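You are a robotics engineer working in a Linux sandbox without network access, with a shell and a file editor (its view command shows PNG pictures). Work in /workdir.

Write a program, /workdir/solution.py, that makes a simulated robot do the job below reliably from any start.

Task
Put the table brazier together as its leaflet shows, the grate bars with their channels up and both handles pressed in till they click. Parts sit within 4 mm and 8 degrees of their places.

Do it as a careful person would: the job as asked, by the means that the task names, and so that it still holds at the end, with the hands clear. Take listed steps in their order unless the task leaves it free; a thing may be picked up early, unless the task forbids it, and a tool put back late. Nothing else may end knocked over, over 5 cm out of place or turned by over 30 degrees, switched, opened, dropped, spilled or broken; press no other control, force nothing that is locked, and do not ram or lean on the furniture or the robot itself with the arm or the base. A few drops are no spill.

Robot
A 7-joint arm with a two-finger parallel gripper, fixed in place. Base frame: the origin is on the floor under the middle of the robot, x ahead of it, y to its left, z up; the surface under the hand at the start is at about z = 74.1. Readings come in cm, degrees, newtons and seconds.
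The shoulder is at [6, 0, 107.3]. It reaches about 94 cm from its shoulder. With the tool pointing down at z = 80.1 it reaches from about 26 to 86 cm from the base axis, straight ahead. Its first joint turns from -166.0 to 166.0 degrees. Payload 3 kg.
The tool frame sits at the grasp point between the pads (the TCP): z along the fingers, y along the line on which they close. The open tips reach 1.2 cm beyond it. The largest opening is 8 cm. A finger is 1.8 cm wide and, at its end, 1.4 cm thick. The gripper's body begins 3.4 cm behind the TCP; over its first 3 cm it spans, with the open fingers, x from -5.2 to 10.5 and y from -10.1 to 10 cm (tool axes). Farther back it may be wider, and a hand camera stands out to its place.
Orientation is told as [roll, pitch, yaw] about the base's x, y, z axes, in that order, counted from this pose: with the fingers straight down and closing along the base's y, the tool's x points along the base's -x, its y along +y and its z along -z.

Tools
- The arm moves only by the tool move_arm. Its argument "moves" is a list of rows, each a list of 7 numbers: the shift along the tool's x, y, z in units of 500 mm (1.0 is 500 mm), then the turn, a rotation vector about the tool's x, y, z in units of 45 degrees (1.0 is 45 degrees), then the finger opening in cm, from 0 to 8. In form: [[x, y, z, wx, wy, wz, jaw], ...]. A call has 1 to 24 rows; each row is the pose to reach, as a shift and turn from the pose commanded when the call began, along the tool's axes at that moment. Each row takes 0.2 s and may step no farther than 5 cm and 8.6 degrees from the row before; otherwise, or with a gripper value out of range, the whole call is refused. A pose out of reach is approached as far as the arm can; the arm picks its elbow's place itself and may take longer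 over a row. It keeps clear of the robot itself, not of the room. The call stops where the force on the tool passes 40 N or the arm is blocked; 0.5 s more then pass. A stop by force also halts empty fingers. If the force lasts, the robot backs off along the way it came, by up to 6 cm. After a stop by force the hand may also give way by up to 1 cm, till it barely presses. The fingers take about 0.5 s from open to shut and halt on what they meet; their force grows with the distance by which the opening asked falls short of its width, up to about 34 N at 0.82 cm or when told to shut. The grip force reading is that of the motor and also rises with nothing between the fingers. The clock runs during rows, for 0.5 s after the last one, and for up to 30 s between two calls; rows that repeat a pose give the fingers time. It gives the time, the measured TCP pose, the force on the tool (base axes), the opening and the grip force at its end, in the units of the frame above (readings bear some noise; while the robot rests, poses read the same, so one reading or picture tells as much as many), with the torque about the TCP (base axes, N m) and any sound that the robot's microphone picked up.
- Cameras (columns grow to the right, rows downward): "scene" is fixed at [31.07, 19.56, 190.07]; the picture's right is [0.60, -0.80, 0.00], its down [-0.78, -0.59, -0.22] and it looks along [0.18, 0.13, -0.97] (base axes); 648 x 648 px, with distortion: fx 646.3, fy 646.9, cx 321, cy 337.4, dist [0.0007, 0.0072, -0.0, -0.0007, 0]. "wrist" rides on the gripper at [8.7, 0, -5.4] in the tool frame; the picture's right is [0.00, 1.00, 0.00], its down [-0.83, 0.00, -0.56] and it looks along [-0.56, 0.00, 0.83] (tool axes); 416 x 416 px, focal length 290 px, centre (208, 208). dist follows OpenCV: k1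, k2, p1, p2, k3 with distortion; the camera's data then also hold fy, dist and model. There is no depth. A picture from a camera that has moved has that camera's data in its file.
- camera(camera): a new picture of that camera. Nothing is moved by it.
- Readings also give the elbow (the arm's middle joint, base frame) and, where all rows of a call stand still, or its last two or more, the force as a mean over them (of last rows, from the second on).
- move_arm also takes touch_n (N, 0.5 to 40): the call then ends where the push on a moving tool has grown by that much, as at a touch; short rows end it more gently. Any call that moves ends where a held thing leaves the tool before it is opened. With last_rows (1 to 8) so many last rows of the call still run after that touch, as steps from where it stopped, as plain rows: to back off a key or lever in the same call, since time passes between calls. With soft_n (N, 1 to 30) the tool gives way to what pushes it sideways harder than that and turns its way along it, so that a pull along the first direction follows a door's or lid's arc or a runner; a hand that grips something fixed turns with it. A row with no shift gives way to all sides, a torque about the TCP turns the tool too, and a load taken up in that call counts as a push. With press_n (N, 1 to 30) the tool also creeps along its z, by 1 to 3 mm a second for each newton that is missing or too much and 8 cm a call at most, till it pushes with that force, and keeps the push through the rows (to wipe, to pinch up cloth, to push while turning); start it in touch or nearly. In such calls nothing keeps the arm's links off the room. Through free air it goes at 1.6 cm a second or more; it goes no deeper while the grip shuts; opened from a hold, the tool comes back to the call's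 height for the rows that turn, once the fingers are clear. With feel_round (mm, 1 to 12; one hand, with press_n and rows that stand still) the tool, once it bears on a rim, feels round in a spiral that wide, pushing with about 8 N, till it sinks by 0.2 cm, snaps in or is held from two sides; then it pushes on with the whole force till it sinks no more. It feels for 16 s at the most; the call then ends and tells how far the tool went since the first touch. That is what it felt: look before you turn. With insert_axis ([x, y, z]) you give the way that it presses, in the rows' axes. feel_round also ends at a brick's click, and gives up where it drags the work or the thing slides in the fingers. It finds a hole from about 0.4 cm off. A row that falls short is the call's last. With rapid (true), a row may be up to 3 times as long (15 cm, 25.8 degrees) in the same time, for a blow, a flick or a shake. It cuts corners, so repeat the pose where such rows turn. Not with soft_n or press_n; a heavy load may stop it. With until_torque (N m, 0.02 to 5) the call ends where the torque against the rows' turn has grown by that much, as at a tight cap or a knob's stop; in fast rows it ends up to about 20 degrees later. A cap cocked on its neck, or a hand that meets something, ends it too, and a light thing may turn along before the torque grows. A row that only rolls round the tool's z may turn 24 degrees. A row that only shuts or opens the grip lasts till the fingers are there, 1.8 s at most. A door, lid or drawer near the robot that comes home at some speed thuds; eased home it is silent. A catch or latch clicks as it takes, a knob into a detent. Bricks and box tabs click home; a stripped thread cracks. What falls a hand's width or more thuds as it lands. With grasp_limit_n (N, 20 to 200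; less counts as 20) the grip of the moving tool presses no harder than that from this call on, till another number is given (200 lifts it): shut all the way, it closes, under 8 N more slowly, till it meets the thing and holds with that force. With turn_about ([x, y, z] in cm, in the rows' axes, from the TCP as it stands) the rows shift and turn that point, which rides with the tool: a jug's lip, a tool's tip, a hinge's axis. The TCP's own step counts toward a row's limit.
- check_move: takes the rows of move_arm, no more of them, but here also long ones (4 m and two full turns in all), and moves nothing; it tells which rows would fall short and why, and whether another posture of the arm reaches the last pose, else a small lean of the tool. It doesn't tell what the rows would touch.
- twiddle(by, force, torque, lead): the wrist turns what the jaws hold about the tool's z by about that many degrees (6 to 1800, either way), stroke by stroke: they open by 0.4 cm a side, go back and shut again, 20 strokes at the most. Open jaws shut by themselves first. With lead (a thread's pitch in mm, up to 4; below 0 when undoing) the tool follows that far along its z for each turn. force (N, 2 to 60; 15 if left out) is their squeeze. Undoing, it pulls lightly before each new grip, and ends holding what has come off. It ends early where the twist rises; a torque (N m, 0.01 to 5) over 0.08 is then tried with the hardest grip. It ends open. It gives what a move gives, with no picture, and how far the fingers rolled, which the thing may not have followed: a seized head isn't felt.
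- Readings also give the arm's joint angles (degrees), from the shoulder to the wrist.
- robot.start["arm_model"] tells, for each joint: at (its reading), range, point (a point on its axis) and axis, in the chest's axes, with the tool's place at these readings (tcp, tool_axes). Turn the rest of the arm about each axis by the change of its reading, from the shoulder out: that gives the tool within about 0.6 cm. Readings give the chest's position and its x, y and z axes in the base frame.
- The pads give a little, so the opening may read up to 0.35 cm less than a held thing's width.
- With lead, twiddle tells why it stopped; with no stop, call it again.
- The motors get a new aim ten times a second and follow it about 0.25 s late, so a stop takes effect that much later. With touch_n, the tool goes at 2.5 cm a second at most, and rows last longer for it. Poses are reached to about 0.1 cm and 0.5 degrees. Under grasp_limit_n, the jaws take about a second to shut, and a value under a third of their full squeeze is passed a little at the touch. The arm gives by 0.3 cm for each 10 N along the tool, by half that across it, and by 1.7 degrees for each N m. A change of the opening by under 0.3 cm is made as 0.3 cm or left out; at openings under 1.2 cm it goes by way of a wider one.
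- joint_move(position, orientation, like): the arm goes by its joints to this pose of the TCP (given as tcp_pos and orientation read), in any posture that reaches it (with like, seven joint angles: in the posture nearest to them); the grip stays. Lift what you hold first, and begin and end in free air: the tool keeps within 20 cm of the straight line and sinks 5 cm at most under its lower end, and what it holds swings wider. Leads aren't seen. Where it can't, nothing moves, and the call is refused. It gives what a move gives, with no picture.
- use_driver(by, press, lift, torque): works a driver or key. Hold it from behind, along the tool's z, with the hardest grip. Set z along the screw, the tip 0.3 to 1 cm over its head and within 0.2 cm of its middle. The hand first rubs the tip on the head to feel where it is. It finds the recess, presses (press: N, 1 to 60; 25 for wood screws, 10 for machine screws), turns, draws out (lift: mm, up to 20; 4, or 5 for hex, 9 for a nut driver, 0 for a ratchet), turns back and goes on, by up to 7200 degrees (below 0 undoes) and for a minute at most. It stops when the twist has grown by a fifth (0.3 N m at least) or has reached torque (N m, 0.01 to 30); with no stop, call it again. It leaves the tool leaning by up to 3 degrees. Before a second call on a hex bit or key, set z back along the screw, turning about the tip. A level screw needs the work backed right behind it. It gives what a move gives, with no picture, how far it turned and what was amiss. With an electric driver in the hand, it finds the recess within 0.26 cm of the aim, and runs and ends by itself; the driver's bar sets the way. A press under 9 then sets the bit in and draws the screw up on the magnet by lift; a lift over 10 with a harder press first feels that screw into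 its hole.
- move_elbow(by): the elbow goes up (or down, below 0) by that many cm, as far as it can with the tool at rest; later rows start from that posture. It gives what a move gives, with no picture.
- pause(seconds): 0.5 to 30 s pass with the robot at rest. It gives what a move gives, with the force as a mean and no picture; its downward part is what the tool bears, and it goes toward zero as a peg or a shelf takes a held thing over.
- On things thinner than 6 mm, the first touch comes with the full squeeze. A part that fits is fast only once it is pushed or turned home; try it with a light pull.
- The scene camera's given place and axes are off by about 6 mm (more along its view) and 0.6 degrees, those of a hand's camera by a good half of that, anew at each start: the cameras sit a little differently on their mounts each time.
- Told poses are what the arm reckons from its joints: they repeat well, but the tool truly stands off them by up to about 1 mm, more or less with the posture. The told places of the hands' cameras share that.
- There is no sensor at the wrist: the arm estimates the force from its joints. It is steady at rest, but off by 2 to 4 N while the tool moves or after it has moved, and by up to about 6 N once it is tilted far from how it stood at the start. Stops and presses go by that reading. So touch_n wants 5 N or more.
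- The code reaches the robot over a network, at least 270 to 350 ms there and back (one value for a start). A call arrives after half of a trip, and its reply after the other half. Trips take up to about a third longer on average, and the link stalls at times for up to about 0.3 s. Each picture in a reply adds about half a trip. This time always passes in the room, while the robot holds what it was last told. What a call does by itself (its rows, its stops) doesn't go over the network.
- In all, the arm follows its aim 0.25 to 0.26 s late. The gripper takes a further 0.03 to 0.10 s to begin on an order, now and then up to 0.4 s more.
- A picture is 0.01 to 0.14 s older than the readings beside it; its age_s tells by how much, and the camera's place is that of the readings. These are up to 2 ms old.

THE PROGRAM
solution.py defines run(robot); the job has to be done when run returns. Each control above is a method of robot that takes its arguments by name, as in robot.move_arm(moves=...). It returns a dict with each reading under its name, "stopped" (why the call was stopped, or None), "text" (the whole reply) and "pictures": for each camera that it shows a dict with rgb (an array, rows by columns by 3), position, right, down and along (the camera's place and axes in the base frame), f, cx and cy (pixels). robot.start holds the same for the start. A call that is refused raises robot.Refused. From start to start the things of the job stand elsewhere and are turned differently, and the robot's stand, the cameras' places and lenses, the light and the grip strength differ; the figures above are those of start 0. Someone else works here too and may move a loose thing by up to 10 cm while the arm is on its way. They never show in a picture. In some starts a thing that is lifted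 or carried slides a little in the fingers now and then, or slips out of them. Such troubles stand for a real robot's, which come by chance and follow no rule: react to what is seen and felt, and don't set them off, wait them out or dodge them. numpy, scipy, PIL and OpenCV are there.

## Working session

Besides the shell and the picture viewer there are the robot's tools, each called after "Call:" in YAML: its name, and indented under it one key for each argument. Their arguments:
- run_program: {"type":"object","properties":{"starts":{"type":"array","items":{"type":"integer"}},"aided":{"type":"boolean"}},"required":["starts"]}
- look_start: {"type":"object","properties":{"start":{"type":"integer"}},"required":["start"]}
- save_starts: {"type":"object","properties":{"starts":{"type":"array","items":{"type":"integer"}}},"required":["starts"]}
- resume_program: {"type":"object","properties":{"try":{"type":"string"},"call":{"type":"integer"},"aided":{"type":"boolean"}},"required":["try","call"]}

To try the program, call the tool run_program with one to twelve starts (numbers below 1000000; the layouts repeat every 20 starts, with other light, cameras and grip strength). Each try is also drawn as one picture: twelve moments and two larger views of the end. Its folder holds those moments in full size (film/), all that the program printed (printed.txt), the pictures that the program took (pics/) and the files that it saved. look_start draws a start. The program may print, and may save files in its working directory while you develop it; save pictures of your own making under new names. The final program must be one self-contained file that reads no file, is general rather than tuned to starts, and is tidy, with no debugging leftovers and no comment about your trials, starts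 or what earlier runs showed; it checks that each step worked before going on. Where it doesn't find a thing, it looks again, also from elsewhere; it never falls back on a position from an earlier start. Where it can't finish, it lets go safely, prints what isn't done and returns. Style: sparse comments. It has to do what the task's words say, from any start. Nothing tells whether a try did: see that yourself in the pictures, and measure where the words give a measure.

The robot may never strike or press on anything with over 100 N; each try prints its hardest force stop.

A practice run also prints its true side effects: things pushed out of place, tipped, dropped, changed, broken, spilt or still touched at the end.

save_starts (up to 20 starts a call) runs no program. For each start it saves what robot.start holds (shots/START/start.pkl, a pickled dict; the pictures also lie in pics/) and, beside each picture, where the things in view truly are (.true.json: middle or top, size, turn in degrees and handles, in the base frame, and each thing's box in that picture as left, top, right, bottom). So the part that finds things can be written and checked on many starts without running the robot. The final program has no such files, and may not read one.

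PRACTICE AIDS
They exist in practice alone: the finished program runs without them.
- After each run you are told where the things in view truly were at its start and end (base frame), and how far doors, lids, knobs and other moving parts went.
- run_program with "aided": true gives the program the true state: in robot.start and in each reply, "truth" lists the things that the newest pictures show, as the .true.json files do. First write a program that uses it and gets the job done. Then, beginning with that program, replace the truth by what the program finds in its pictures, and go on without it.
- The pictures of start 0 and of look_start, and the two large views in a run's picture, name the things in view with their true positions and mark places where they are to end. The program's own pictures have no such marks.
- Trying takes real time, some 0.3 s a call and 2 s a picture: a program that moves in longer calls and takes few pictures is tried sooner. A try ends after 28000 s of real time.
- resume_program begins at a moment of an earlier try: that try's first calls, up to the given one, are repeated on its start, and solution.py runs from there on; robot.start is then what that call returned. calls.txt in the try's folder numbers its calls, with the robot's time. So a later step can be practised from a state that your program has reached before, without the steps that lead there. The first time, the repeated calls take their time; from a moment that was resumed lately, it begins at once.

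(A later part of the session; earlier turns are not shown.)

```bash
cd /workdir && cat src/a_geom.py src/b_parts.py
```

```text
"""Assembles the table brazier: bricks, grease pot, gutter, combs, grate bars, handles.

Every part is found by fitting the edges of a solid model to the pictures.
Lengths are in cm, angles in degrees, poses are 4x4 matrices in the base frame.
"""
import contextlib
import copy
import itertools

import cv2
import numpy as np
from scipy.ndimage import grey_erosion, grey_opening
from scipy.spatial import ConvexHull
from scipy.spatial.transform import Rotation

UP = np.array([0.0, 0.0, 1.0])


# ---------------------------------------------------------------- poses

def shift(x=0.0, y=0.0, z=0.0):
    T = np.eye(4)
    T[:3, 3] = x, y, z
    return T


def turn(x=0.0, y=0.0, z=0.0):
    T = np.eye(4)
    T[:3, :3] = Rotation.from_rotvec([x, y, z], degrees=True).as_matrix()
    return T


def twist(d):
    return shift(*d[:3]) @ turn(*d[3:])


def untwist(T):
    return np.r_[T[:3, 3], Rotation.from_matrix(T[:3, :3]).as_rotvec(degrees=True)]


def inv(T):
    return np.linalg.inv(T)


def carry(T, points):
    return np.asarray(points, float) @ T[:3, :3].T + T[:3, 3]


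def unit(v):
    return v / np.maximum(np.linalg.norm(v, axis=-1, keepdims=True), 1e-12)


def first(row):
    return row[0]


def wrap(angle, period=360.0):
    return (angle + period / 2) % period - period / 2


def yaw_of(T):
    return np.degrees(np.arctan2(T[1, 0], T[0, 0]))


def tilt_of(T):
    return np.degrees(np.arccos(np.clip(T[2, 2], -1, 1)))


def level(position, yaw):
    return shift(*position) @ turn(z=yaw)


def above(T, height):
    return shift(z=height) @ T


# ---------------------------------------------------------------- solid models

def span(a):
    return (-a, a) if np.isscalar(a) else a


def box(x, y, z):
    return np.array(list(itertools.product(span(x), span(y), span(z))), float)


def prism(outline, axis, extent):
    return np.array([np.insert(np.array(p, float), axis, e) for e in span(extent) for p in outline])


def rod(radius, axis, extent, at=(0, 0), sides=24):
    a = np.arange(sides) * 2 * np.pi / sides
    return prism(np.c_[np.cos(a), np.sin(a)] * radius + at, axis, extent)


def hoop(radius, z, at=(0, 0), sides=24):
    a = np.arange(sides + 1) * 2 * np.pi / sides
    radius = radius / np.cos(np.pi / sides)
    return np.c_[at[0] + radius * np.cos(a), at[1] + radius * np.sin(a), np.full(sides + 1, z)]


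def skin(outline, axis, extent, step):
    """Points all over the sides of a prism."""
    loop = np.array(outline + outline[:1], float)
    rim = np.vstack([np.linspace(a, b, int(np.linalg.norm(b - a) / step) + 1, endpoint=False)
                     for a, b in zip(loop, loop[1:])])
    layers = np.linspace(-extent, extent, int(2 * extent / step) + 2)
    return np.vstack([np.insert(rim, axis, e, axis=1) for e in layers])


def both_ends(solids):
    return [s * [side, 1, 1] for s in solids for side in (1, -1)]


class Shape:
    """A union of convex solids, with points along its edges. Lines lie on faces that look up."""

    def __init__(self, solids, lines=(), blind=(), step=0.4):
        self.solids = list(solids) + list(blind)
        hulls = [ConvexHull(s) for s in self.solids]
        self.planes = [np.unique(h.equations.round(6), axis=0) for h in hulls]
        self.bounds = np.array([[s.min(0), s.max(0)] for s in self.solids])
        self.corners = np.vstack(list(solids) + list(lines))
        edges, base = [], 0
        for solid, hull in zip(solids, hulls):
            normal = hull.equations[:, :3]
            for f, others in enumerate(hull.neighbors):
                for k, g in enumerate(others):
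                    if f < g and normal[f] @ normal[g] < 0.9999:
                        i, j = np.delete(hull.simplices[f], k) + base
                        edges.append((i, j, normal[f], normal[g], False))
            base += len(solid)
        for line in lines:
            edges += [(base + i, base + i + 1, UP, UP, True) for i in range(len(line) - 1)]
            base += len(line)
        rows = []
        for i, j, a, b, drawn in edges:
            n = max(1, round(np.linalg.norm(self.corners[j] - self.corners[i]) / step))
            rows += [(i, j, (k + 0.5) / n, drawn, *a, *b) for k in range(n)]
        self._keep(np.array(rows))
        self._keep(self.rows[self._creased() | (self.rows[:, 3] > 0)])

    def _keep(self, rows):
        self.rows = rows
        a, b = self.corners[rows[:, 0].astype(int)], self.corners[rows[:, 1].astype(int)]
        self.points = a + (b - a) * rows[:, 2:3]
        self.tangents = unit(b - a)
        self.left, self.right = rows[:, 4:7], rows[:, 7:10]
        self.round = ((self.left * self.right).sum(1) > 0.95) & (rows[:, 3] == 0)

    def _creased(self):
        a = (np.arange(36)[:, None, None] + 0.37) * np.pi / 18
        ring = np.cos(a) * self.left + np.sin(a) * np.cross(self.tangents, self.left)
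        filled = (self.gap((self.points + 0.01 * ring).reshape(-1, 3)) < 0).reshape(36, -1).sum(0)
        return np.where(self.round, filled < 20, (abs(filled - 18) > 1) & (filled < 34))

    def gap(self, points):
        """About how far the points are outside the shape; below zero inside."""
        return np.min([(points @ p[:, :3].T + p[:, 3]).max(1) for p in self.planes], axis=0)

    def hides(self, points, eye, grown=-0.01):
        hidden = np.zeros(len(points), bool)
        rays = eye - points
        rays[abs(rays) < 1e-9] = 1e-9
        for planes, (low, high) in zip(self.planes, self.bounds):
            a, b = (low - grown - points) / rays, (high + grown - points) / rays
            enter, leave = np.minimum(a, b).max(1), np.maximum(a, b).min(1)
            near = np.flatnonzero(~hidden & (np.maximum(enter, 0) < np.minimum(leave, 1)))
            if len(near):
                rate = rays[near] @ planes[:, :3].T + 1e-12
                t = (grown - planes[:, 3] - points[near] @ planes[:, :3].T) / rate
                enter, leave = np.where(rate < 0, t, 0).max(1), np.where(rate > 0, t, 1).min(1)
                hidden[near] = np.maximum(enter, 0) < np.minimum(leave, 1)
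        return hidden

    def facing(self, eye):
        """The edge points seen from the eye, with the outward direction of those on the outline."""
        rays = unit(eye - self.points)
        a, b = (rays * self.left).sum(1), (rays * self.right).sum(1)
        index = np.flatnonzero((a * b < 0) | (~self.round & (np.minimum(a, b) > 0)))
        index = index[~self.hides(self.points[index], eye)]
        out = unit(np.cross(self.tangents, rays))[index]
        out *= np.sign((out * (self.left + self.right)[index]).sum(1))[:, None]
        beside = self.points[index] + 0.08 * out
        out[self.hides(beside - 30 * rays[index], beside + 30 * rays[index], 0.0)] = 0
        return index, out


# ---------------------------------------------------------------- the kit
# The pan's frame: on the bench under the middle of its board, x to the right, y to the back.
# A part's frame: the middle of its foot, x along its length.

BOARD, FLOOR, RIM, TRAY = 2.0, 5.9, 9.9, 0.9
MIDDLE, DRAIN = 2.28, -7.92
BAYS = (-9.3, -3.1, 3.1, 9.3)
SLOTS, SLOT_FLOOR = (MIDDLE + 5.9, MIDDLE - 5.9), 8.1
BRACKET, SOCKET, SOCKET_FLOOR = 7.8, 14.6, 6.65
NOTCH, GRATE, BAR_MIDDLE, GRIP = 2.42, 10.55, 1.29, 7.6


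def pan_shape():
    front, back, walls = MIDDLE - 7.3, MIDDLE + 7.3, (5.55, RIM)
    whole = [box(15.58, 10.63, (0, 1.83)), box(13.6, (front + 0.3, back - 0.3), (5.55, FLOOR)),
             box(13.6, (front, front + 0.3), walls), box(13.6, (back - 0.3, back), walls),
             rod(2.37, 2, (1.83, 2.63), (0, DRAIN))]
    half = [box((13.6, 13.9), (front, back), walls), box((10.8, 12.9), (DRAIN - 1.55, front), (7.4, BRACKET)),
            box((12.65, 12.9), (DRAIN - 1.33, DRAIN + 1.33), (BRACKET, 8.7))]
    lines = [hoop(2.06, 2.63, (0, DRAIN))]
    for s in (-1, 1):
        half += [rod(0.71, 2, (6.47, RIM), (SOCKET, MIDDLE + 4 * s)),
                 box((10.8, 12.9), (DRAIN + 1.33 * s, DRAIN + 1.55 * s), (BRACKET, 8.7))]
        for y in SLOTS:
            cheek = [(0.3, FLOOR), (0.75, FLOOR), (0.75, RIM), (0.46, RIM), (0.3, RIM - 0.4)]
            half.append(prism([(y + s * a, b) for a, b in cheek], 0, (12.85, 13.6)))
        for x in BAYS[2:]:
            half += [box((x + 2.37 * s, x + 2.57 * s), (MIDDLE - 5.38, MIDDLE + 5.38), (FLOOR, 6.4)),
                     box((x - 2.37, x + 2.37), (MIDDLE + 5.18 * s, MIDDLE + 5.38 * s), (FLOOR, 6.4))]
    half += [box((12.85, 13.6), (y - 0.3, y + 0.3), (FLOOR, SLOT_FLOOR)) for y in SLOTS]
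    return Shape(whole + both_ends(half), lines, step=0.6)


def comb_shape():
    teeth = [prism([(x - 1.27, NOTCH), (min(x + 1.27, 13.5), NOTCH), (min(x + 0.22, 13.5), 3.47),
                    (x - 0.22, 3.47)], 1, 0.25) for x in np.arange(1.5, 14, 3)]
    return Shape([box(13.5, 0.25, (0, NOTCH))] + both_ends(teeth))


def bar_shape():
    side = [prism([(0.17, 0), (0.85, 0.6), (0.7, 0.7), (0.14, 0.13)], 0, 9.5),
            prism([(0.85, 0.6), (0.85, 1.47), (0.7, 1.47), (0.7, 0.7)], 0, 9.5)]
    keel = prism([(0.17, 0), (0.14, 0.13), (-0.14, 0.13), (-0.17, 0)], 0, 9.5)
    return Shape(side + [s * [1, -1, 1] for s in side] + [keel])


def gutter_shape():
    walls = [box(12.5, (0.91 * s, 1.2 * s), (0.27, 1.77)) for s in (-1, 1)]
    return Shape([box(12.5, 1.2, (0, 0.27))] + walls + both_ends([box((12.21, 12.5), 0.91, (0.27, 1.77))]))


def handle_shape():
    grip = np.vstack([rod(1.05, 0, 4.57, (0, GRIP)), rod(0.92, 0, 4.69, (0, GRIP))])
    leg = np.vstack([rod(0.3, 2, (0.24, GRIP), (4, 0)), rod(0.13, 2, (0, 1), (4, 0))])
    return Shape([grip] + both_ends([leg]))


def bright(r, g, b):
    return np.log(r + g + 40) / 0.25


def dark(r, g, b):
    return -np.log(2 * r + g + 40) / 0.5


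def blue(r, g, b):
    return (b - r) / (r + b + 30) / 0.35


def grey(r, g, b):
    return -abs(b - r) / (r + b + 30) / 0.15


def orange(r, g, b):
    return (np.minimum(r, 1.4 * g) - b) / (r + b + 60) / 0.14


class Kind:
    """A kind of part: its model, the tint that sets it off, its bounding blocks and footprint."""

    def __init__(self, name, shape, tint, half, height, blocks=None):
        self.name, self.shape, self.tint, self.half, self.height = name, shape, tint, half, height
        self.cue = None if tint is bright else tint
        blocks = blocks or [box(*half, (0, height))]
        self.blocks = np.array([[(b.max(0) + b.min(0)) / 2, (b.max(0) - b.min(0)) / 2] for b in blocks])
        if half[0] == half[1]:
            a = np.arange(48) * np.pi / 24
            self.rim = np.c_[np.cos(a), np.sin(a), np.cos(a), np.sin(a)] * [*half, 1 / 48, 1 / 48]
        else:
            ends = min(0.4, 2 * half[1] / half[0])
            self.rim = np.array([row for t in np.linspace(-0.95, 0.95, 60) for s in (-1, 1) for row in (
                [t * half[0], s * half[1], 0, s * (1 - ends) / 120],
                [s * half[0], t * half[1], s * ends / 120, 0])])

    def plain(self):
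        """The same kind, to be seen against any ground."""
        other = copy.copy(self)
        other.cue = None
        return other


PAN = Kind("pan", pan_shape(), dark, (13.9, 7.3), RIM, [
    box(15.7, 10.75, (0, BOARD)), box(13.9, (MIDDLE - 7.3, MIDDLE + 7.3), (0, FLOOR)),
    box(13.9, (MIDDLE - 7.3, MIDDLE - 7), (0, RIM)), box(13.9, (MIDDLE + 7, MIDDLE + 7.3), (0, RIM)),
    *both_ends([box((13.6, 15.3), (MIDDLE - 7.3, MIDDLE + 7.3), (0, RIM)),
                box((10.8, 12.9), (DRAIN - 1.55, MIDDLE - 7.3), (7.4, 8.7))])])
BRICK = Kind("firebrick", Shape([box(5, 2.2, (0, 1.87))]), bright, (5, 2.2), 2.0)
POT = Kind("grease pot", Shape([rod(1.9, 2, (0.05, 3.17))], [hoop(1.58, 3.17)]), blue, (1.9, 1.9), 3.2)
GUTTER = Kind("gutter", gutter_shape(), blue, (12.5, 1.2), 1.8)
COMB = Kind("comb", comb_shape(), dark, (13.5, 0.25), 3.45)
BAR = Kind("grate bar", bar_shape(), grey, (9.5, 0.85), 1.5)
HANDLE = Kind("handle", handle_shape(), orange, (4.69, 1.0), GRIP + 1.05)
KIT = {BRICK: 4, POT: 1, GUTTER: 1, COMB: 2, BAR: 9, HANDLE: 2}

# What parts stand in on their trays, in the part's frame, and how high over the bench if not on the tray.
STANDS = {BAR: Kind("rack", None, None, (6.6, 2.1), 1.1, both_ends([box((5.4, 6.6), 2.1, (-1.2, 1.1))])),
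          COMB: Kind("blocks", None, None, (11, 0.9), 1.6, both_ends([box((8.4, 11), 0.9, (0, 1.6))])),
          HANDLE: Kind("pegs", None, None, (4.7, 0.7), 3.0, both_ends([box((3.3, 4.7), 0.7, (0, 3))]))}
STANDING = {BAR: 2.1}

FINGER = Shape([box(0.86, (0, 0.938), (-0.53, 0.99)), box(0.86, (0.95, 1.44), (-0.53, 0.99))],
               blind=[prism([(0.8, -0.56), (1.6, -0.56), (1.5, -2.2), (2.7, -2.2)], 0, 0.9),
                      box(1.3, (0.9, 2.7), (-4, -2))], step=0.15)
```

```bash
cd /workdir && cat src/g_job.py
```

```text
# ---------------------------------------------------------------- the job

# Camera stations in the pan's frame: target, heading, slant and distance.
STATIONS = [((32, -12, 0), 0, 8, 30), ((30, 1, 0), 0, 20, 30), ((7, 0, 7), 0, 25, 22), ((7, 0, 7), -65, 25, 22),
            ((0, -17, 0), 0, 12, 30), ((-7, 0, 7), 0, 25, 22), ((-30, 1, 0), 0, 20, 30), ((-32, -12, 0), 0, 8, 30),
            ((-30, -7, 0), 90, 20, 30), ((-7, 0, 7), 90, 35, 22), ((0, -17, 0), 90, 10, 30), ((7, 0, 7), 90, 5, 22),
            ((30, -7, 0), 90, 20, 30)]
UPRIGHT = [1, 1, 1, 0.01, 0.01, 2]
NUDGES = ((0, 0), (0, 0), (0.12, 0), (-0.12, 0), (0, 0.12), (0, -0.12))


class Job:
    def __init__(self, robot):
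        self.robot, self.arm = robot, Arm(robot)
        self.errors = {"scene": np.eye(4), "wrist": np.eye(4)}
        self.places = places()
        self.bench = self.held = self.hold = self.pinch = None

    # -- moving

    def travel(self, target, jaw=None):
        arm, top = self.arm, self.bench.frame[2, 3] + CEILING
        if abs(arm.reading["joint angles"][2]) > 85 and not self.held and abs(target - arm.aim).max() > 12:
            log("NOTE unwind")  #dev
            arm.unwind(top)
        try:
            self.go_round(target, jaw)
        except Stuck:
            log("NOTE stuck")  #dev
            arm.unwind(top)
            self.go_round(target, jaw)

    def go_round(self, target, jaw):
        """Goes to the target, with a load no higher than it takes to clear everything."""
        arm, bench = self.arm, self.bench
        jaw = arm.jaw if jaw is None or self.held else jaw
        openings = {arm.opening} if self.held or abs(jaw - arm.opening) < 0.5 else {arm.opening, jaw}

        def free(T):
            gaps = [min(bench.room(T, opening, self.held)) for opening in openings]
            if self.held:
                gaps.append(bench.distances(carry(T @ self.hold, self.held.kind.shape.points), self.held).min())
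            return min(gaps) > 1.0

        change = untwist(inv(arm.aim) @ target)
        shares = np.linspace(0, 1, int(np.linalg.norm(change[:3]) / 2 + np.linalg.norm(change[3:]) / 8) + 3)
        low, top = min(arm.aim[2, 3], target[2, 3]), bench.frame[2, 3] + CEILING
        if not self.held and len(shares) > 11:
            low = max(low, top - 8)
        for height in [*np.arange(low, top, 1.5), top]:
            start, end = (above(T, max(0, height - T[2, 3])) for T in (arm.aim, target))
            if all(free(T) for T in between(start, end, shares)):
                break
        start = above(start, min(0, top - start[2, 3]))
        if jaw != arm.jaw and start[2, 3] > arm.aim[2, 3]:
            arm.follow(start)
        way = [T for T, other in ((start, arm.aim), (end, target)) if abs(T[2, 3] - other[2, 3]) > 0.2]
        arm.follow(*way, target, jaw=jaw)

    def within_reach(self, pose):
        excess = wrist_turn(pose) - np.clip(wrist_turn(pose), -140, 140)
        pose = level(pose[:3, 3], -excess) @ shift(*-pose[:3, 3]) @ pose
        for _ in range(40):
            if stretch(pose) > REACH - 2:
                pose = shift(*unit(SHOULDER[:2] - pose[:2, 3])) @ pose
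            elif stretch(pose) < 29:
                pose = shift(*unit(pose[:2, 3] - SHOULDER[:2])) @ pose
            elif min(self.bench.room(pose, 8)) < 1 and pose[2, 3] < self.bench.frame[2, 3] + CEILING - 1:
                pose = above(pose, 1)
            else:
                break
        return pose

    # -- looking

    def look(self):
        picture = self.robot.camera(camera="wrist")["pictures"]["wrist"]
        return View(picture, "wrist", self.errors, self.arm.opening)

    def look_from(self, pose):
        if self.bench:
            self.travel(self.within_reach(pose), 8)
        else:
            self.arm.follow(pose, jaw=8)
        return self.look()

    def look_along(self, part, yaw, aside, height):
        frame = level(part.centre, yaw)
        aside *= np.sign(frame[:2, 1] @ frame[:2, 3]) * (1 if stretch(frame @ DOWN) < 36 else -1)
        ahead = min(0, 6.5 - part.kind.half[0])
        return self.look_from(frame @ shift(ahead, aside, part.kind.height / 2 + height) @ DOWN)

    def overview(self, heading, offsets=(30, 0, -30)):
        side = 1 if azimuth(self.arm.pose[:3, 3]) > heading else -1
        headings = [heading + side * a for a in offsets]
        targets = [carry(level([*SHOULDER[:2], BENCH_GUESS], a), [55, 0, 0]) for a in headings]
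        return [self.look_from(looking(target, a, 28, 50)) for target, a in zip(targets, headings)]

    def tour(self, stations):
        frame = self.bench.frame
        order = 1 if carry(inv(frame), self.arm.pose[:3, 3])[0] > 0 else -1
        return [self.look_from(looking(carry(frame, target), yaw_of(frame) + 90 + yaw, slant, distance))
                for target, yaw, slant, distance in stations[::order]][::order]

    # -- keeping track of things

    def prepare(self):
        scene = View(self.robot.start["pictures"]["scene"], "scene", self.errors)
        heading = azimuth(seen_spot(scene, BENCH_GUESS))
        for offsets in ((30, 0, -30), (-45, -15, 15, 45), (70, 55, -55, -70)):
            wide = self.overview(heading, offsets)
            find_fingers(wide)
            quality, pan = find_pan(wide, BENCH_GUESS)
            log("pan", quality, untwist(pan))  #dev
            if quality > 0.38:
                break
        else:
            raise Mishap("the pan was not found")
        self.bench = Bench(pan, find_leaflets(wide, pan))
        views = self.tour(STATIONS)
        close = [view for view, station in zip(views, STATIONS) if station[0][2]]
        pan = fit(PAN, pan, wide + close, UPRIGHT, spreads=(5, 3))
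        pan = calibrate(PAN, pan, wide + close, UPRIGHT, [0.5] * 6)
        log("calibrated", untwist(self.errors["wrist"]), untwist(pan), support(PAN, pan, close))  #dev
        self.bench = Bench(pan, find_leaflets(wide, pan))
        self.take_stock(wide + [view for view in views if view not in close])

    def take_stock(self, views):
        """Adds the missing parts that the pictures show standing on the trays."""
        bench, found = self.bench, []

        def wanted(T):
            beside = (abs((inv(bench.pan.pose) @ T)[:2, 3]) > (15.7, 11.5)).any()
            return beside and bench.before_leaflets(T[:3, 3]) > 1

        for kind in filter(bench.lacks, KIT):
            frame = above(bench.frame, STANDING.get(kind, TRAY))
            screens = [(PAN.shape, bench.pan.pose)]
            found += [(q, kind, T) for q, T in find_parts(kind, views, frame, KIT[kind], screens, wanted)]
        for quality, kind, T in sorted(found, key=first, reverse=True):
            taken = any(max(overlap(kind, T, p.kind, p.pose), overlap(p.kind, p.pose, kind, T)) > 0.3
                        for p in bench.parts)
            if quality > (0.64 if kind is BRICK else 0.41) and not taken and bench.lacks(kind):
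                bench.parts.append(Part(kind, T))
                bench.stands += [Part(STANDS[kind], T)] if kind in STANDS else []
                log("stock", kind.name, quality, untwist(inv(bench.frame) @ T)[:3], tilt_of(T))  #dev

    def survey(self):
        """Finds the pan and all loose parts anew."""
        log("NOTE survey")  #dev
        bench = self.bench
        wide = self.find_pan_again()
        bench.parts, bench.stands = [p for p in bench.parts if p.place], []
        self.take_stock(wide + self.tour([station for station in STATIONS if not station[0][2]]))

    def find_pan_again(self):
        pan = self.bench.pan
        wide = self.overview(azimuth(pan.centre))
        if not self.check_pan(wide):
            screens = self.bench.screens(pan)
            tries = [settle(PAN, pan.pose @ turn(z=yaw), wide, grid((11, 0.5), (11, 0.5), 0, 0, 0, (4, 2)),
                            [1, 1, 0.01, 0.01, 0.01, 2], slack=4) for yaw in range(-30, 31, 10)]
            self.bench.move_pan(max(tries, key=first)[1])
            log("NOTE pan refound", max(tries, key=first)[0])  #dev
        return wide

    def check_pan(self, views):
        """Follows the pan, which slides easily; false if the pictures don't show it nearby."""
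        pan, sigma = self.bench.pan, [0.03, 0.03, 0.001, 0.001, 0.001, 0.05]
        screens = self.bench.screens(pan)
        T = fit(PAN, pan.pose, views, sigma, screens, (2, 1.3))
        quality = support(PAN, T, views, screens)
        better, moved = settle(PAN, T, views, grid((1.2, 0.1), (1.2, 0.1), 0, 0, 0, (3, 0.75)), sigma, screens)
        if better > max(quality + 0.06, 0.4):
            quality, T = better, moved
        before = pan.pose  #dev
        if quality > 0.35:
            self.bench.move_pan(T)
        log_fit("pan", pan, before, views, screens, quality)  #dev
        return quality > 0.35

    def refit(self, part, views):
        """Finds a part near its known pose; false if the newest picture doesn't show it there."""
        screens = self.bench.screens(part)
        kind = part.kind.plain() if self.bench.over_pan(part) else part.kind
        sigma = (1, 1, 0.3, 5, 3, 3) if len(views) > 1 else (1, 1, 0.03, 0.7, 0.2, 3)
        offsets = grid((0.8, 0.1), (0.6, 0.075), 0, 0, 0, (1.5, 0.75))
        before = part.pose  #dev
        part.pose = settle(kind, part.pose, views, offsets, sigma, screens)[1]
        quality = support(kind, part.pose, views[-1:], screens)
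        log_fit("refit", part, before, views, screens, quality)  #dev
        return quality > (0.35 if kind.cue else 0.5)

    def check_hold(self):
        """Finds how the part sits in the fingers: it may be askew, or have slid."""
        part, pinch, view = self.held, self.pinch, self.look()
        kind, screens = part.kind.plain(), [(PAN.shape, self.bench.pan.pose)]
        frame = view.tool @ self.hold @ pinch.frame
        askew = np.degrees(np.arcsin((self.hold @ pinch.frame)[1, 2]))
        rolls, sigma = [askew], [0.15, 0.01, 0.15, 0.1, 2, 0.1]
        if pinch.round or self.arm.opening > pinch.width + 0.03:
            rolls = range(-10, 11, 2) if pinch.round else np.linspace(askew, 0, int(abs(askew) / 4) + 1)
            sigma = [0.15, 0.05, 0.15, 3, 2, 0.3]
        starts = [frame @ turn(x=roll) @ inv(pinch.frame) for roll in rolls]
        before = starts[len(starts) // 2]
        pads = view.tool @ shift(z=0.5)
        local = inv(pads) @ before
        slides = inv(local) @ shift(z=0.45) @ grid((0.3, 0.1), 0, (0.55, 0.08), 0, (9, 1)) @ local
        starts += [search(kind, before, [view], slides, 3, screens)[0][1]]
        starts += [pads @ shift(z=z) @ local for z in (0.3, 0.6)]

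        def merit(T):
            x, _, z, _, pitch, _ = untwist(inv(pads) @ T @ inv(local))
            return support(kind, T, [view], screens) - 0.02 * (3 * abs(x) + max(z, -4 * z) + abs(pitch) / 8)

        part.pose = max((fit(kind, T, [view], sigma, screens, (4, 2.5, 1.5)) for T in starts), key=merit)
        log_fit("hold", part, before, [view], screens, support(kind, part.pose, [view], screens))  #dev
        self.hold = inv(view.tool) @ part.pose
        return view

    # -- taking

    def choose(self, place):
        """The loose part that is easiest to bring to a place, and the grip for it. Strays go first."""
        bench, goal = self.bench, self.bench.pan.pose @ place.pose
        loose = [p for p in bench.parts if p.kind is place.kind and not p.place]
        loose = sorted([p for p in loose if p.stray] or loose, key=lambda p: np.linalg.norm(p.centre - SHOULDER))
        limit, part, grip = np.inf, loose[0], None
        for rank, other in enumerate(loose):
            cost, found = bench.plan(other, goal, limit - rank)
            if found:
                limit, part, grip = cost + rank, other, found
        if grip is None or grip.awkward:
            if self.make_room(part, goal, limit):
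                return self.choose(place)
        if grip is None:
            raise Mishap(f"the hand can't get at the {place.kind.name}")
        log("plan", limit, grip.pinch.tilt, untwist(grip.hand @ DOWN)[[0, 2, 4]])  #dev
        return part, grip

    def make_room(self, part, goal, limit):
        """Slides a part that is hard to get at, or its tray; true if something was moved."""
        bench, kind, slide = self.bench, part.kind, None
        mounted = kind in STANDS and not part.stray
        if mounted and kind not in bench.pulled and np.linalg.norm(part.centre - SHOULDER) > 80:
            slide = bench.tray_pull(part)
        elif not mounted and part.slid < 3:
            slide = bench.part_slide(part, goal, limit + 2)
        if slide is None:
            return False
        move, way = slide
        log("NOTE slide", kind.name, way, limit)  #dev
        self.travel(move.back(2), move.opening)
        self.arm.feel(move.back(-0.7), 1.2, 6)
        self.arm.rub(way, 12 if mounted else 8)
        self.arm.follow(above(self.arm.aim, 3), pace=1.0)
        if mounted:
            bench.pulled.add(kind)
            for other in bench.parts + bench.stands:
                if other.kind in (kind, STANDS[kind]) and not other.place:
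                    other.pose = shift(*0.92 * way) @ other.pose
        else:
            part.pose, part.slid = shift(*0.92 * way) @ part.pose, part.slid + 1
        return True

    def approach(self, part, grip):
        move = self.bench.easiest(self.bench.picks(part, grip), part)[1]
        if move is None:
            raise Mishap(f"the {part.kind.name} can't be taken as planned")
        log("   lean", tilt_of(move.tool @ DOWN), "wrist", wrist_turn(move.tool), stretch(move.tool), move.opening, np.array(self.bench.room(move.tool, move.opening, part)))  #dev
        return move

    def confirm(self, part, views):
        if not self.refit(part, views):
            self.bench.parts.remove(part)
            raise Mishap(f"the {part.kind.name} is not where it was")

    def pick(self, part, grip):
        arm, pinch, name = self.arm, grip.pinch, part.kind.name
        clear = pinch.depth + 0.5
        views = [self.look_along(part, heading_of(self.approach(part, grip).tool), 4, 8)]
        self.confirm(part, views)
        move = self.approach(part, grip)
        self.travel(move.back(clear + 1.5), max(move.opening, 4))
        self.confirm(part, views + [self.look()])
        move = self.approach(part, grip)
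        if abs(untwist(inv(arm.aim) @ move.tool)[3:]).max() > 8:
            self.travel(move.back(clear + 1.5))
        arm.follow(move.back(clear), jaw=move.opening)
        if not arm.feel(move.tool, 2.0, 7) or np.linalg.norm((arm.pose - move.tool)[:3, 3]) < 0.3:
            arm.grip(0)
        if arm.jaw or not pinch.width - 0.3 < arm.opening < max(pinch.width + 0.2, move.opening - 0.3):
            self.bench.failed.append(move.tool)
            arm.grip(move.opening)
            arm.follow(move.back(clear + 1), pace=1.0)
            raise Mishap(f"the fingers did not get round the {name}")
        self.held, self.pinch, self.hold = part, pinch, pinch.centred(inv(arm.pose) @ move.pose)
        arm.follow(above(arm.aim, 3), pace=1.0)
        if abs((self.hold @ pinch.frame)[1, 2]) > 0.06:
            self.check_hold()

    # -- putting

    def put(self, place):
        arm, bench, part = self.arm, self.bench, self.held
        kind, depth = part.kind, HANDLING[part.kind].seat
        move = bench.easiest(bench.puts(part, bench.pan.pose @ place.pose, self.hold, self.pinch), part)[1]
        if move is None:
            raise Mishap(f"the {kind.name} can't be set down as it is held")
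        seat = inv(bench.pan.pose) @ move.pose
        log("put", untwist(inv(place.pose) @ seat), np.array(bench.room(move.tool, move.opening, part)), stretch(move.tool), wrist_turn(move.tool))  #dev
        hover = RIM - BOARD if kind is POT else depth + 1.3
        self.travel(move.back(hover))
        slack = {HANDLE: 1.5, BAR: 0.95}.get(kind, 0.3)
        for attempt, nudge in enumerate(NUDGES):
            if not self.check_pan([self.check_hold()]):
                raise Mishap("the pan is not where it was")
            tool = bench.pan.pose @ seat @ shift(*nudge) @ inv(self.hold)
            arm.follow(above(tool, depth + 0.7), pace=1.5)
            arm.follow(above(tool, depth + 0.3))
            arm.feel(above(tool, -0.2), 1.2, 6)
            log("seated", arm.pose[2, 3] - tool[2, 3], arm.force)  #dev
            if arm.pose[2, 3] > tool[2, 3] + slack and (kind is POT or attempt):
                arm.wriggle()
                log("seated", arm.pose[2, 3] - tool[2, 3], arm.force, "wriggled")  #dev
            if arm.pose[2, 3] < tool[2, 3] + slack:
                part.pose = bench.pan.pose @ place.pose
                return self.let_go(move.way)
            arm.follow(above(tool, hover), pace=1.0)
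        raise Mishap(f"the {kind.name} does not go in")

    def let_go(self, way=UP):
        arm, kind, self.held = self.arm, self.held.kind, None
        arm.send([above(arm.pose, 0.03)])
        arm.grip(max(self.pinch.width, arm.opening) + {BAR: 0.15, BRICK: 0.25}.get(kind, 0.4))
        arm.follow(shift(*2.5 * way) @ arm.aim, pace=0.6)

    def press(self, part):
        """Presses a handle with the shut fingers till it clicks."""
        arm = self.arm
        tool = level(carry(part.pose, [0, 0, HANDLE.height + 1.2]), heading_of(arm.aim)) @ DOWN
        self.travel(above(tool, 2.5), 0.0)
        arm.heard = ""
        arm.feel(above(tool, -1), 1.2, 6)
        for _ in range(10):
            arm.send([above(arm.aim, -0.1), above(arm.aim, -0.2)], press_n=30)
            if arm.force[2] > 27:
                break
        log("pressed", arm.pose[2, 3] - tool[2, 3], arm.force, arm.heard)  #dev
        arm.follow(above(tool, 3), pace=1.0)

    def check_place(self, part, place):
        kind = part.kind
        heading = yaw_of(self.bench.frame) + 90 if kind is POT else heading_of(self.arm.aim)
        view = self.look_along(part, heading, 3 * (kind in (COMB, HANDLE)), 6)
        self.check_pan([view])
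        seen = self.refit(part, [view])
        off = untwist(inv(self.bench.pan.pose @ place.pose) @ part.pose)
        log("placed", place.name, seen, off)  #dev
        part.place = place

    def fill(self, place):
        bench, kind = self.bench, place.kind
        log("=====", place.name)  #dev
        for _ in range(4):
            try:
                if bench.lacks(kind):
                    self.survey()
                if bench.lacks(kind):
                    return save_state(self)
                part, grip = self.choose(place)
                self.pick(part, grip)
                self.put(place)
            except Mishap as mishap:
                log("MISHAP", mishap)  #dev
                if self.held or "get at" in str(mishap):
                    save_state(self)  #dev
                    return False
                continue
            if kind is HANDLE:
                self.press(part)
            self.check_place(part, place)
            return True


def run(robot):
    robot = Spy(robot)  #dev
    job = Job(robot)
    job.prepare = (lambda: 0) if restore(job) else job.prepare  #dev
    job.prepare()
    for place in job.places:
        if not any(p.place is place for p in job.bench.parts):
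            save_state(job)  #dev
            if not job.fill(place):
                break
    log_truth(job)  #dev
```

```bash
cd /workdir && cat src/c_view.py src/d_find.py
```

```text
# ---------------------------------------------------------------- pictures

MOUNT = np.array([[0, -0.827, -0.5622, 8.63], [1, 0, 0, 0], [0, -0.5622, 0.827, -5.3], [0, 0, 0, 1]])
DIRECTIONS = 12


class View:
    """A picture. `errors` holds, for each camera, how it truly sits against its told place."""

    def __init__(self, picture, camera, errors, opening=8.0):
        self.camera, self.errors, self.opening = camera, errors, opening
        self.told = shift(*picture["position"])
        axes = np.array([picture[k] for k in ("right", "down", "along")], float).T
        self.told[:3, :3] = Rotation.from_matrix(axes).as_matrix()
        self.tool = self.told @ inv(MOUNT) if camera == "wrist" else None
        self.focal = np.array([picture["f"], picture.get("fy", picture["f"])])
        self.centre = np.array([picture["cx"], picture["cy"]]) - 0.5
        rgb = np.ascontiguousarray(picture["rgb"], dtype=np.uint8)
        if picture.get("dist") is not None:
            K = np.diag([*self.focal, 1.0])
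            K[:2, 2] = self.centre
            rgb = cv2.undistort(rgb, K, np.array(picture["dist"], float))
        self.rgb = rgb
        self.image = cv2.GaussianBlur(rgb.astype(np.float32), (0, 0), 0.6)
        self.size = np.array(rgb.shape[1::-1])
        self._maps = {}

    @property
    def pose(self):
        return self.told @ self.errors[self.camera]

    def pixels(self, local):
        return local[..., :2] / np.maximum(local[..., 2:], 0.1) * self.focal + self.centre

    def project(self, points):
        return self.pixels(carry(inv(self.pose), points))

    def inside(self, pixels, margin=3):
        return ((pixels > margin) & (pixels < self.size - 1 - margin)).all(-1)

    def sample(self, pixels, image=None):
        grid = np.asarray(pixels, np.float32)
        flat = grid.reshape(len(grid), -1, 2)
        out = cv2.remap(self.image if image is None else image, flat[..., 0], flat[..., 1],
                        cv2.INTER_LINEAR, borderMode=cv2.BORDER_REPLICATE)
        return out.reshape(grid.shape[:-1] + out.shape[2:])

    def fingers(self):
        if self.tool is None:
            return []
        return [(FINGER, self.tool @ turn(z=a) @ shift(y=self.opening / 2)) for a in (0, 180)]

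    def clear(self, points, screens=(), fingers=True):
        """Which points are in the picture and behind none of the (shape, pose) screens."""
        local = carry(inv(self.pose), points)
        free = (local[:, 2] > 2) & self.inside(self.pixels(local))
        for shape, T in list(screens) + (self.fingers() if fingers else []):
            back = inv(T)
            grown = 0.1 if shape is FINGER else -0.02
            free[free] = ~shape.hides(carry(back, points[free]), carry(back, self.pose[:3, 3]), grown)
        return free

    def tint(self, cue):
        if cue not in self._maps:
            self._maps[cue] = cue(*np.moveaxis(self.image, 2, 0))
        return self._maps[cue]

    def edge_maps(self, slack):
        """For each direction, how much of an edge lies within `slack` pixels."""
        if 0 not in self._maps:
            gx, gy = (cv2.Sobel(self.image, cv2.CV_32F, *d, scale=1 / 8) for d in ((1, 0), (0, 1)))
            light = cv2.GaussianBlur(self.image.mean(2), (0, 0), 2) + 40
            xx, xy, yy = ((a * b).sum(2) / light ** 2 for a, b in ((gx, gx), (gx, gy), (gy, gy)))
            self._maps[0] = []
            for a in np.arange(DIRECTIONS) * np.pi / DIRECTIONS:
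                c, s = float(np.cos(a)), float(np.sin(a))
                power = c * c * xx + 2 * c * s * xy + s * s * yy
                self._maps[0].append(power / (power + 0.05 ** 2) * (power / (xx + yy + 1e-9)) ** 6)
        if slack not in self._maps:
            maps = []
            for m in self._maps[0]:
                m = cv2.dilate(m, np.ones((2 * int(slack / 2) + 1,) * 2, np.uint8))
                m = cv2.GaussianBlur(m, (0, 0), slack / 2)
                maps.append(m - 0.5 * cv2.blur(m, (21, 21)))
            self._maps[slack] = np.array(maps)
        return self._maps[slack]


class Edges:
    """The edges of a shape that one picture shows."""

    def __init__(self, view, shape, T, screens=(), cue=None):
        index, out = shape.facing(carry(inv(T), view.pose[:3, 3]))
        free = view.clear(carry(T, shape.points[index]), screens, shape is not FINGER)
        self.view, self.cue, self.out = view, cue, out[free]
        self.points, self.tangents = shape.points[index[free]], shape.tangents[index[free]]
        rays = unit(self.points - carry(inv(T), view.pose[:3, 3]))
        self.crosswise = abs((unit(np.cross(rays, self.tangents)) * unit(np.cross(rays, [1, 0, 0]))).sum(1)) < 0.9

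    def __len__(self):
        return len(self.points)

    def trace(self, T):
        """Camera coordinates, pixels, picture normals, and whether these point off the shape."""
        M = inv(self.view.pose) @ T
        local = carry(M, self.points)
        pixels = self.view.pixels(local)
        along, out = (self.view.pixels(local + 0.01 * d @ M[:3, :3].T) - pixels
                      for d in (self.tangents, self.out))
        normals = unit(np.c_[-along[:, 1], along[:, 0]])
        return local, pixels, normals, np.sign((out * normals).sum(1))

    def match(self, T, spread):
        """For each point the likeliest colour step across it: its offset in pixels and its weight."""
        local, pixels, normals, outward = self.trace(T)
        s = np.arange(-np.ceil(2.5 * spread) - 1, np.ceil(2.5 * spread) + 1.01, 0.5)
        line = pixels[:, None] + s[:, None] * normals[:, None]
        side = np.c_[normals[:, 1], -normals[:, 0]][:, None]
        profile = sum(self.view.sample(line + k * side) for k in (-1.5, 0, 1.5)) / 3
        slope = np.linalg.norm(profile[:, 2:] - profile[:, :-2], axis=2)
        a, b, c = slope[:, :-2], slope[:, 1:-1], slope[:, 2:]
        peak = (b > a) & (b >= c)
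        offsets = s[2:-2] + np.where(peak, 0.25 * (c - a) / np.maximum(2 * b - a - c, 1e-6), 0)
        power = (b / (profile[:, 2:-2].mean(2) + 40)) ** 2
        likely = peak * power / (power + 0.05 ** 2) * np.exp(-0.5 * (offsets / spread) ** 2)
        if self.cue:
            tint = self.cue(*np.moveaxis(profile, 2, 0))
            fall = (tint[:, :-4] - tint[:, 4:]) * outward[:, None]
            likely *= np.where(outward[:, None] == 0, 0.7, 0.55 + 0.45 * np.tanh(5 * fall))
        best = np.arange(len(self)), likely.argmax(1)
        return local, normals, offsets[best], likely[best]

    def scores(self, T, poses, slack):
        """How well each of the poses near T lies on picture edges, summed for long and cross edges."""
        _, _, normals, outward = self.trace(T)
        way = np.round(np.arctan2(normals[:, 1], normals[:, 0]) * DIRECTIONS / np.pi).astype(int)
        M = (inv(self.view.pose) @ poses).astype(np.float32)
        sums = np.zeros((2, len(poses)))
        for k, group in enumerate((~self.crosswise, self.crosswise)):
            use = np.flatnonzero(group)
            if len(use):
                use = use[np.linspace(0, len(use) - 1, min(len(use), 120)).astype(int)]
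                local = self.points[use] @ M[:, :3, :3].transpose(0, 2, 1) + M[:, None, :3, 3]
                at = np.clip(self.view.pixels(local).round(), 0, self.view.size - 1).astype(int)
                u, v = at[..., 0], at[..., 1]
                score = self.view.edge_maps(slack)[way[use] % DIRECTIONS, v, u]
                if self.cue:
                    rise = rising(self.view.tint(self.cue), slack / 2)[v, u]
                    score = score - (rise * (normals * outward[:, None])[use]).sum(-1)
                sums[k] = score.mean(1) * group.sum()
        return sums


def rising(tint, blur):
    """The direction in which a tint rises, of length near 1 at a clear step."""
    smooth = cv2.GaussianBlur(tint, (0, 0), blur)
    g = np.dstack([cv2.Sobel(smooth, cv2.CV_32F, *d, scale=0.3 * blur) for d in ((1, 0), (0, 1))])
    return g / np.sqrt((g ** 2).sum(2, keepdims=True) + 0.25)


def grid(*axes):
    """Poses for all combinations of (reach, step) along x, y, z and about x, y, z."""
    ticks = [np.arange(-round(a[0] / a[1]), round(a[0] / a[1]) + 1) * a[1] if a else [0] for a in axes]
    d = np.array(list(itertools.product(*ticks, *[[0]] * (6 - len(axes)))), float)
    poses = np.tile(np.eye(4), (len(d), 1, 1))
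    poses[:, :3, 3] = d[:, :3]
    poses[:, :3, :3] = Rotation.from_rotvec(d[:, 3:], degrees=True).as_matrix()
    return poses


def visible(kind, T, views, screens):
    return [e for e in (Edges(v, kind.shape, T, screens, kind.cue) for v in views) if len(e)]


def search(kind, T, views, offsets, slack, screens=(), count=1):
    """The few of these offsets from a pose that suit the pictures best, each with its score."""
    edges = visible(kind, T, views, screens)
    if not edges:
        return [(0.0, T)]
    counts = sum(np.array([(~e.crosswise).sum(), e.crosswise.sum()]) for e in edges)
    score = 1 / (counts + 8) @ sum(e.scores(T, T @ offsets, slack) for e in edges)
    corners = offsets[:, :3, :3] @ box(*kind.half, (0, kind.height)).T + offsets[:, :3, 3:]
    found = []
    for _ in range(count):
        best = score.argmax()
        found.append((score[best], T @ offsets[best]))
        score[abs(corners - corners[best]).max((1, 2)) < 0.45] = -9
    return found


def pulls(edges, T, spread):
    """Weighted misses, and how they change with the shape's pose and with the camera's."""
    local, normals, miss, weight = edges.match(T, spread)
    g = normals * edges.view.focal / local[:, 2:]
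    g = np.c_[g, -(g * local[:, :2]).sum(1) / local[:, 2]]
    own = g @ (inv(edges.view.pose) @ T)[:3, :3]
    J = np.c_[own, np.radians(np.cross(edges.points, own)), -g, -np.radians(np.cross(local, g))]
    root = np.sqrt(weight) / max(spread, 1.2)
    return miss * root, J * root[:, None]


def fit(kind, T, views, sigma, screens=(), spreads=(3, 2, 1.3, 0.9), prior=None):
    """Moves a pose onto the pictures' edges; sigma is how far it is expected to be from the prior."""
    prior = T if prior is None else prior
    stiff = 1 / np.array(sigma, float) ** 2
    for spread in spreads:
        edges = visible(kind, T, views, screens)
        for _ in range(3):
            H, b = np.diag(stiff), -stiff * untwist(inv(prior) @ T)
            for e in edges:
                miss, J = pulls(e, T, spread)
                H, b = H + J[:, :6].T @ J[:, :6], b + J[:, :6].T @ miss
            T = T @ twist(np.linalg.solve(H, b))
    return T


def support(kind, T, views, screens=()):
    """From 0 to 1: how much of the long edges and of the cross edges the pictures bear out."""
    edges = visible(kind, T, views, screens)
    if not edges:
        return 0.0
    weight = np.concatenate([e.match(T, 1.3)[3] for e in edges])
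    cross = np.concatenate([e.crosswise for e in edges])
    share = np.where(cross, min(4.0, (~cross).sum() / max(cross.sum(), 1)), 1.0)
    return float((weight * share).sum() / (share.sum() + 3))


def settle(kind, T, views, offsets, sigma, screens=(), count=2, slack=3):
    """The pose near T that the pictures bear out best, with its support."""
    starts = [T] + [S for _, S in search(kind, T, views, offsets, slack, screens, count)]
    fits = [fit(kind, S, views, sigma, screens, (3, 1.8, 1.1)) for S in starts]
    return max(((support(kind, S, views, screens), S) for S in fits), key=first)


def calibrate(kind, T, views, sigma, camera_sigma, spreads=(3, 2, 1.3, 0.9, 0.7)):
    """Fits how the camera truly sits, together with a thing's pose. The fingers count as marks."""
    errors, camera = views[0].errors, views[0].camera
    stiff, prior = 1 / np.r_[sigma, camera_sigma] ** 2, T
    for spread in spreads:
        edges = visible(kind, T, views, ()) if kind else []
        marks = [(Edges(v, shape, pose), pose) for v in views for shape, pose in v.fingers()]
        for _ in range(3):
            H, b = np.diag(stiff), -stiff * np.r_[untwist(inv(prior) @ T), untwist(errors[camera])]
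            for e, pose in [(e, T) for e in edges] + marks:
                miss, J = pulls(e, pose, spread)
                if pose is not T:
                    J[:, :6] = 0
                H, b = H + J.T @ J, b + J.T @ miss
            d = np.linalg.solve(H, b)
            T, errors[camera] = T @ twist(d[:6]), errors[camera] @ twist(d[6:])
    return T


def find_fingers(views):
    offsets = grid((1.2, 0.1), (1.2, 0.1), (1.2, 0.2))
    score = 0
    for v in views:
        for shape, pose in v.fingers():
            score += Edges(v, shape, pose).scores(pose, v.pose @ offsets @ inv(v.pose) @ pose, 3).sum(0)
    views[0].errors["wrist"] = views[0].errors["wrist"] @ inv(offsets[np.argmax(score)])
    calibrate(None, np.eye(4), views, np.ones(6), [0.5] * 3 + [0.15] * 3)


class Plan:
    """A picture laid out on a level plane, in the axes of a frame."""

    CELL = 0.25

    def __init__(self, view, frame, x, y):
        X, Y = np.meshgrid(*(np.arange(*span(a), self.CELL) for a in (x, y)))
        points = carry(frame, np.dstack([X, Y, 0 * X]))
        coarse = view.clear(points[::2, ::2].reshape(-1, 3)).reshape(X[::2, ::2].shape).astype(np.uint8)
        known = cv2.resize(cv2.erode(coarse, np.ones((3, 3))), X.shape[::-1])
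        known[len(known) // 2, known.shape[1] // 2] |= not known.any()
        left, top, width, height = cv2.boundingRect(known)
        crop = slice(top, top + height), slice(left, left + width)
        self.frame, self.points, self.known = frame, points[crop], known[crop] > 0
        self.image = view.sample(view.project(self.points))

    def outlines(self, kind, count):
        """The places where the outline of a kind stands out most."""
        rise = rising(kind.tint(*np.moveaxis(self.image, 2, 0)), 1.3) * self.known[..., None]
        n = int(np.hypot(*kind.half) / self.CELL) + 2

        def score(yaw):
            R = turn(z=yaw)[:2, :2]
            cells = (kind.rim[:, :2] @ R.T / self.CELL).round().astype(int) + n
            kernel = np.zeros((2 * n + 1, 2 * n + 1, 2), np.float32)
            np.add.at(kernel, (cells[:, 1], cells[:, 0]), -kind.rim[:, 2:] @ R.T)
            return sum(cv2.filter2D(rise[..., k].copy(), -1, kernel[..., k].copy()) for k in (0, 1))

        step = 180 if kind is POT else 2.5 if kind.half[0] > 9 else 5
        return self.peaks(score, step, kind.half, count)

    def dark_patches(self, half, count):
        red = self.image[..., 0] / np.percentile(self.image[self.known][:, 0], 60)
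        darkness = (np.clip(2.5 - 5 * red, -1, 1) * self.known).astype(np.float32)
        X, Y = np.meshgrid(*[np.arange(-75, 76) * self.CELL] * 2)

        def score(yaw):
            inside = (abs(carry(turn(z=-yaw), np.dstack([X, Y, 0 * X]))[..., :2]) < half).all(2)
            return cv2.filter2D(darkness, -1, (inside / inside.sum()).astype(np.float32))

        return self.peaks(score, 4, half, count)

    def peaks(self, score, step, half, count):
        scores = np.array([score(yaw) for yaw in np.arange(0, 180, step)])
        best, yaws = np.where(self.known, scores.max(0), -9), scores.argmax(0) * step
        found = []
        for _ in range(count):
            i = np.unravel_index(best.argmax(), best.shape)
            T = level(self.points[i], yaw_of(self.frame) + yaws[i])
            found.append((best[i], T))
            best[(abs(carry(inv(T), self.points)[..., :2]) < np.add(half, 1)).all(2)] = -9
        return found


# ---------------------------------------------------------------- finding things

BENCH_GUESS = 74.0
WORK_AREA = (-60, 60), (-40, 28)


def seen_spot(view, height):
    eye, along = view.pose[:3, 3], view.pose[:3, 2]
    return eye + along * (height - eye[2]) / along[2]


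def find_pan(views, bench):
    """The pan's pose, roughly, with how well the pictures bear it out."""
    z = bench + RIM - 2
    patches = [patch for view in views
               for patch in Plan(view, shift(*seen_spot(view, z)), 50, 50).dark_patches((14.5, 9), 2)]
    found = []
    for _, T in sorted(patches, key=lambda patch: -patch[0])[:3]:
        if T[:2, 1] @ T[:2, 3] < 0:
            T = T @ turn(z=180)
        T = T @ shift(0, -MIDDLE, bench - z)
        T = search(PAN, T, views, grid((3, 0.5), (3, 0.5), (1.4, 0.7), 0, 0, (8, 2)), 4)[0][1]
        T = fit(PAN, T, views, [2, 2, 2, 0.01, 0.01, 3])
        found.append((support(PAN, T, views), T))
    return max(found, key=first)


def overlap(a, A, b, B):
    """The share of one part's middle line that lies inside another part's footprint."""
    line = carry(inv(B) @ A, np.linspace(-1, 1, 15)[:, None] * [a.half[0], 0, 0])
    return (abs(line[:, :2]) < np.add(b.half, 0.5)).all(1).mean()


def find_parts(kind, views, frame, count, screens, wanted):
    """Poses of a kind of part standing about on the frame's plane, each with how clear it is."""
    lift = kind.height - min(1.0, kind.height / 2)
    peaks = [(*peak, view) for view in views
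             for peak in Plan(view, frame @ shift(z=lift), *WORK_AREA).outlines(kind, count + 2)]
    swing = 0 if kind is POT else (6, 0.75) if kind.half[0] > 9 else (10, 2)
    found = []
    for score, T, view in sorted(peaks, key=first, reverse=True):
        T = T @ shift(z=-lift)
        sure = [other for q, other in found if q > 0.55]
        if score < 0.35 or len(sure) > count or len(found) >= count + (10 if len(sure) < count else 4):
            break
        if wanted(T) and not any(overlap(kind, T, kind, other) > 0.6 for other in sure):
            T = search(kind, T, [view], grid((1.6, 0.2), (0.8, 0.2)), 2, screens)[0][1]
            tries = [settle(kind, T @ shift(z=abs(roll) / 50) @ turn(x=roll), views,
                            grid((0.6, 0.3), (1.05, 0.15), 0, 0, 0, swing), [1, 1, 0.3, 4, 3, 3], screens, 1)
                     for roll in ((0, 22, -22) if kind is GUTTER else (0,))]
            quality, T = max(tries, key=first)
            astray = max(0, abs(T[2, 3] - frame[2, 3]) - 0.4) / 4 + (not wanted(T))
            found.append((quality * min(1.0, 0.5 + 0.7 * score) - astray, T))
            log("   cand", kind.name, score, quality, found[-1][0], untwist(inv(frame) @ T)[:3].round(1), round(tilt_of(T)))  #dev
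    return found


def find_leaflets(views, pan):
    """For each x of the pan's frame, the y at which the white cards behind the work begin."""
    x, y = np.arange(-70, 70, 0.5), np.arange(10, 45, 0.5)
    X, Y = np.meshgrid(x, y)
    points, votes = carry(pan, np.dstack([X, Y, 0 * X])), 0
    for view in views:
        r, _, b = np.moveaxis(view.sample(view.project(points)) / np.median(view.image, axis=(0, 1)), 2, 0)
        seen = view.clear(points.reshape(-1, 3), [(PAN.shape, pan)]).reshape(X.shape)
        votes = votes + seen * np.where((b > 1.7) & (b > 1.2 * r), 1, -1)
    white = cv2.morphologyEx((votes > 0).astype(np.uint8), cv2.MORPH_OPEN, np.ones((4, 8)))
    front = np.where(white.any(0), y[white.argmax(0)], 30)
    return x, grey_erosion(grey_opening(front, 70), 7)
```

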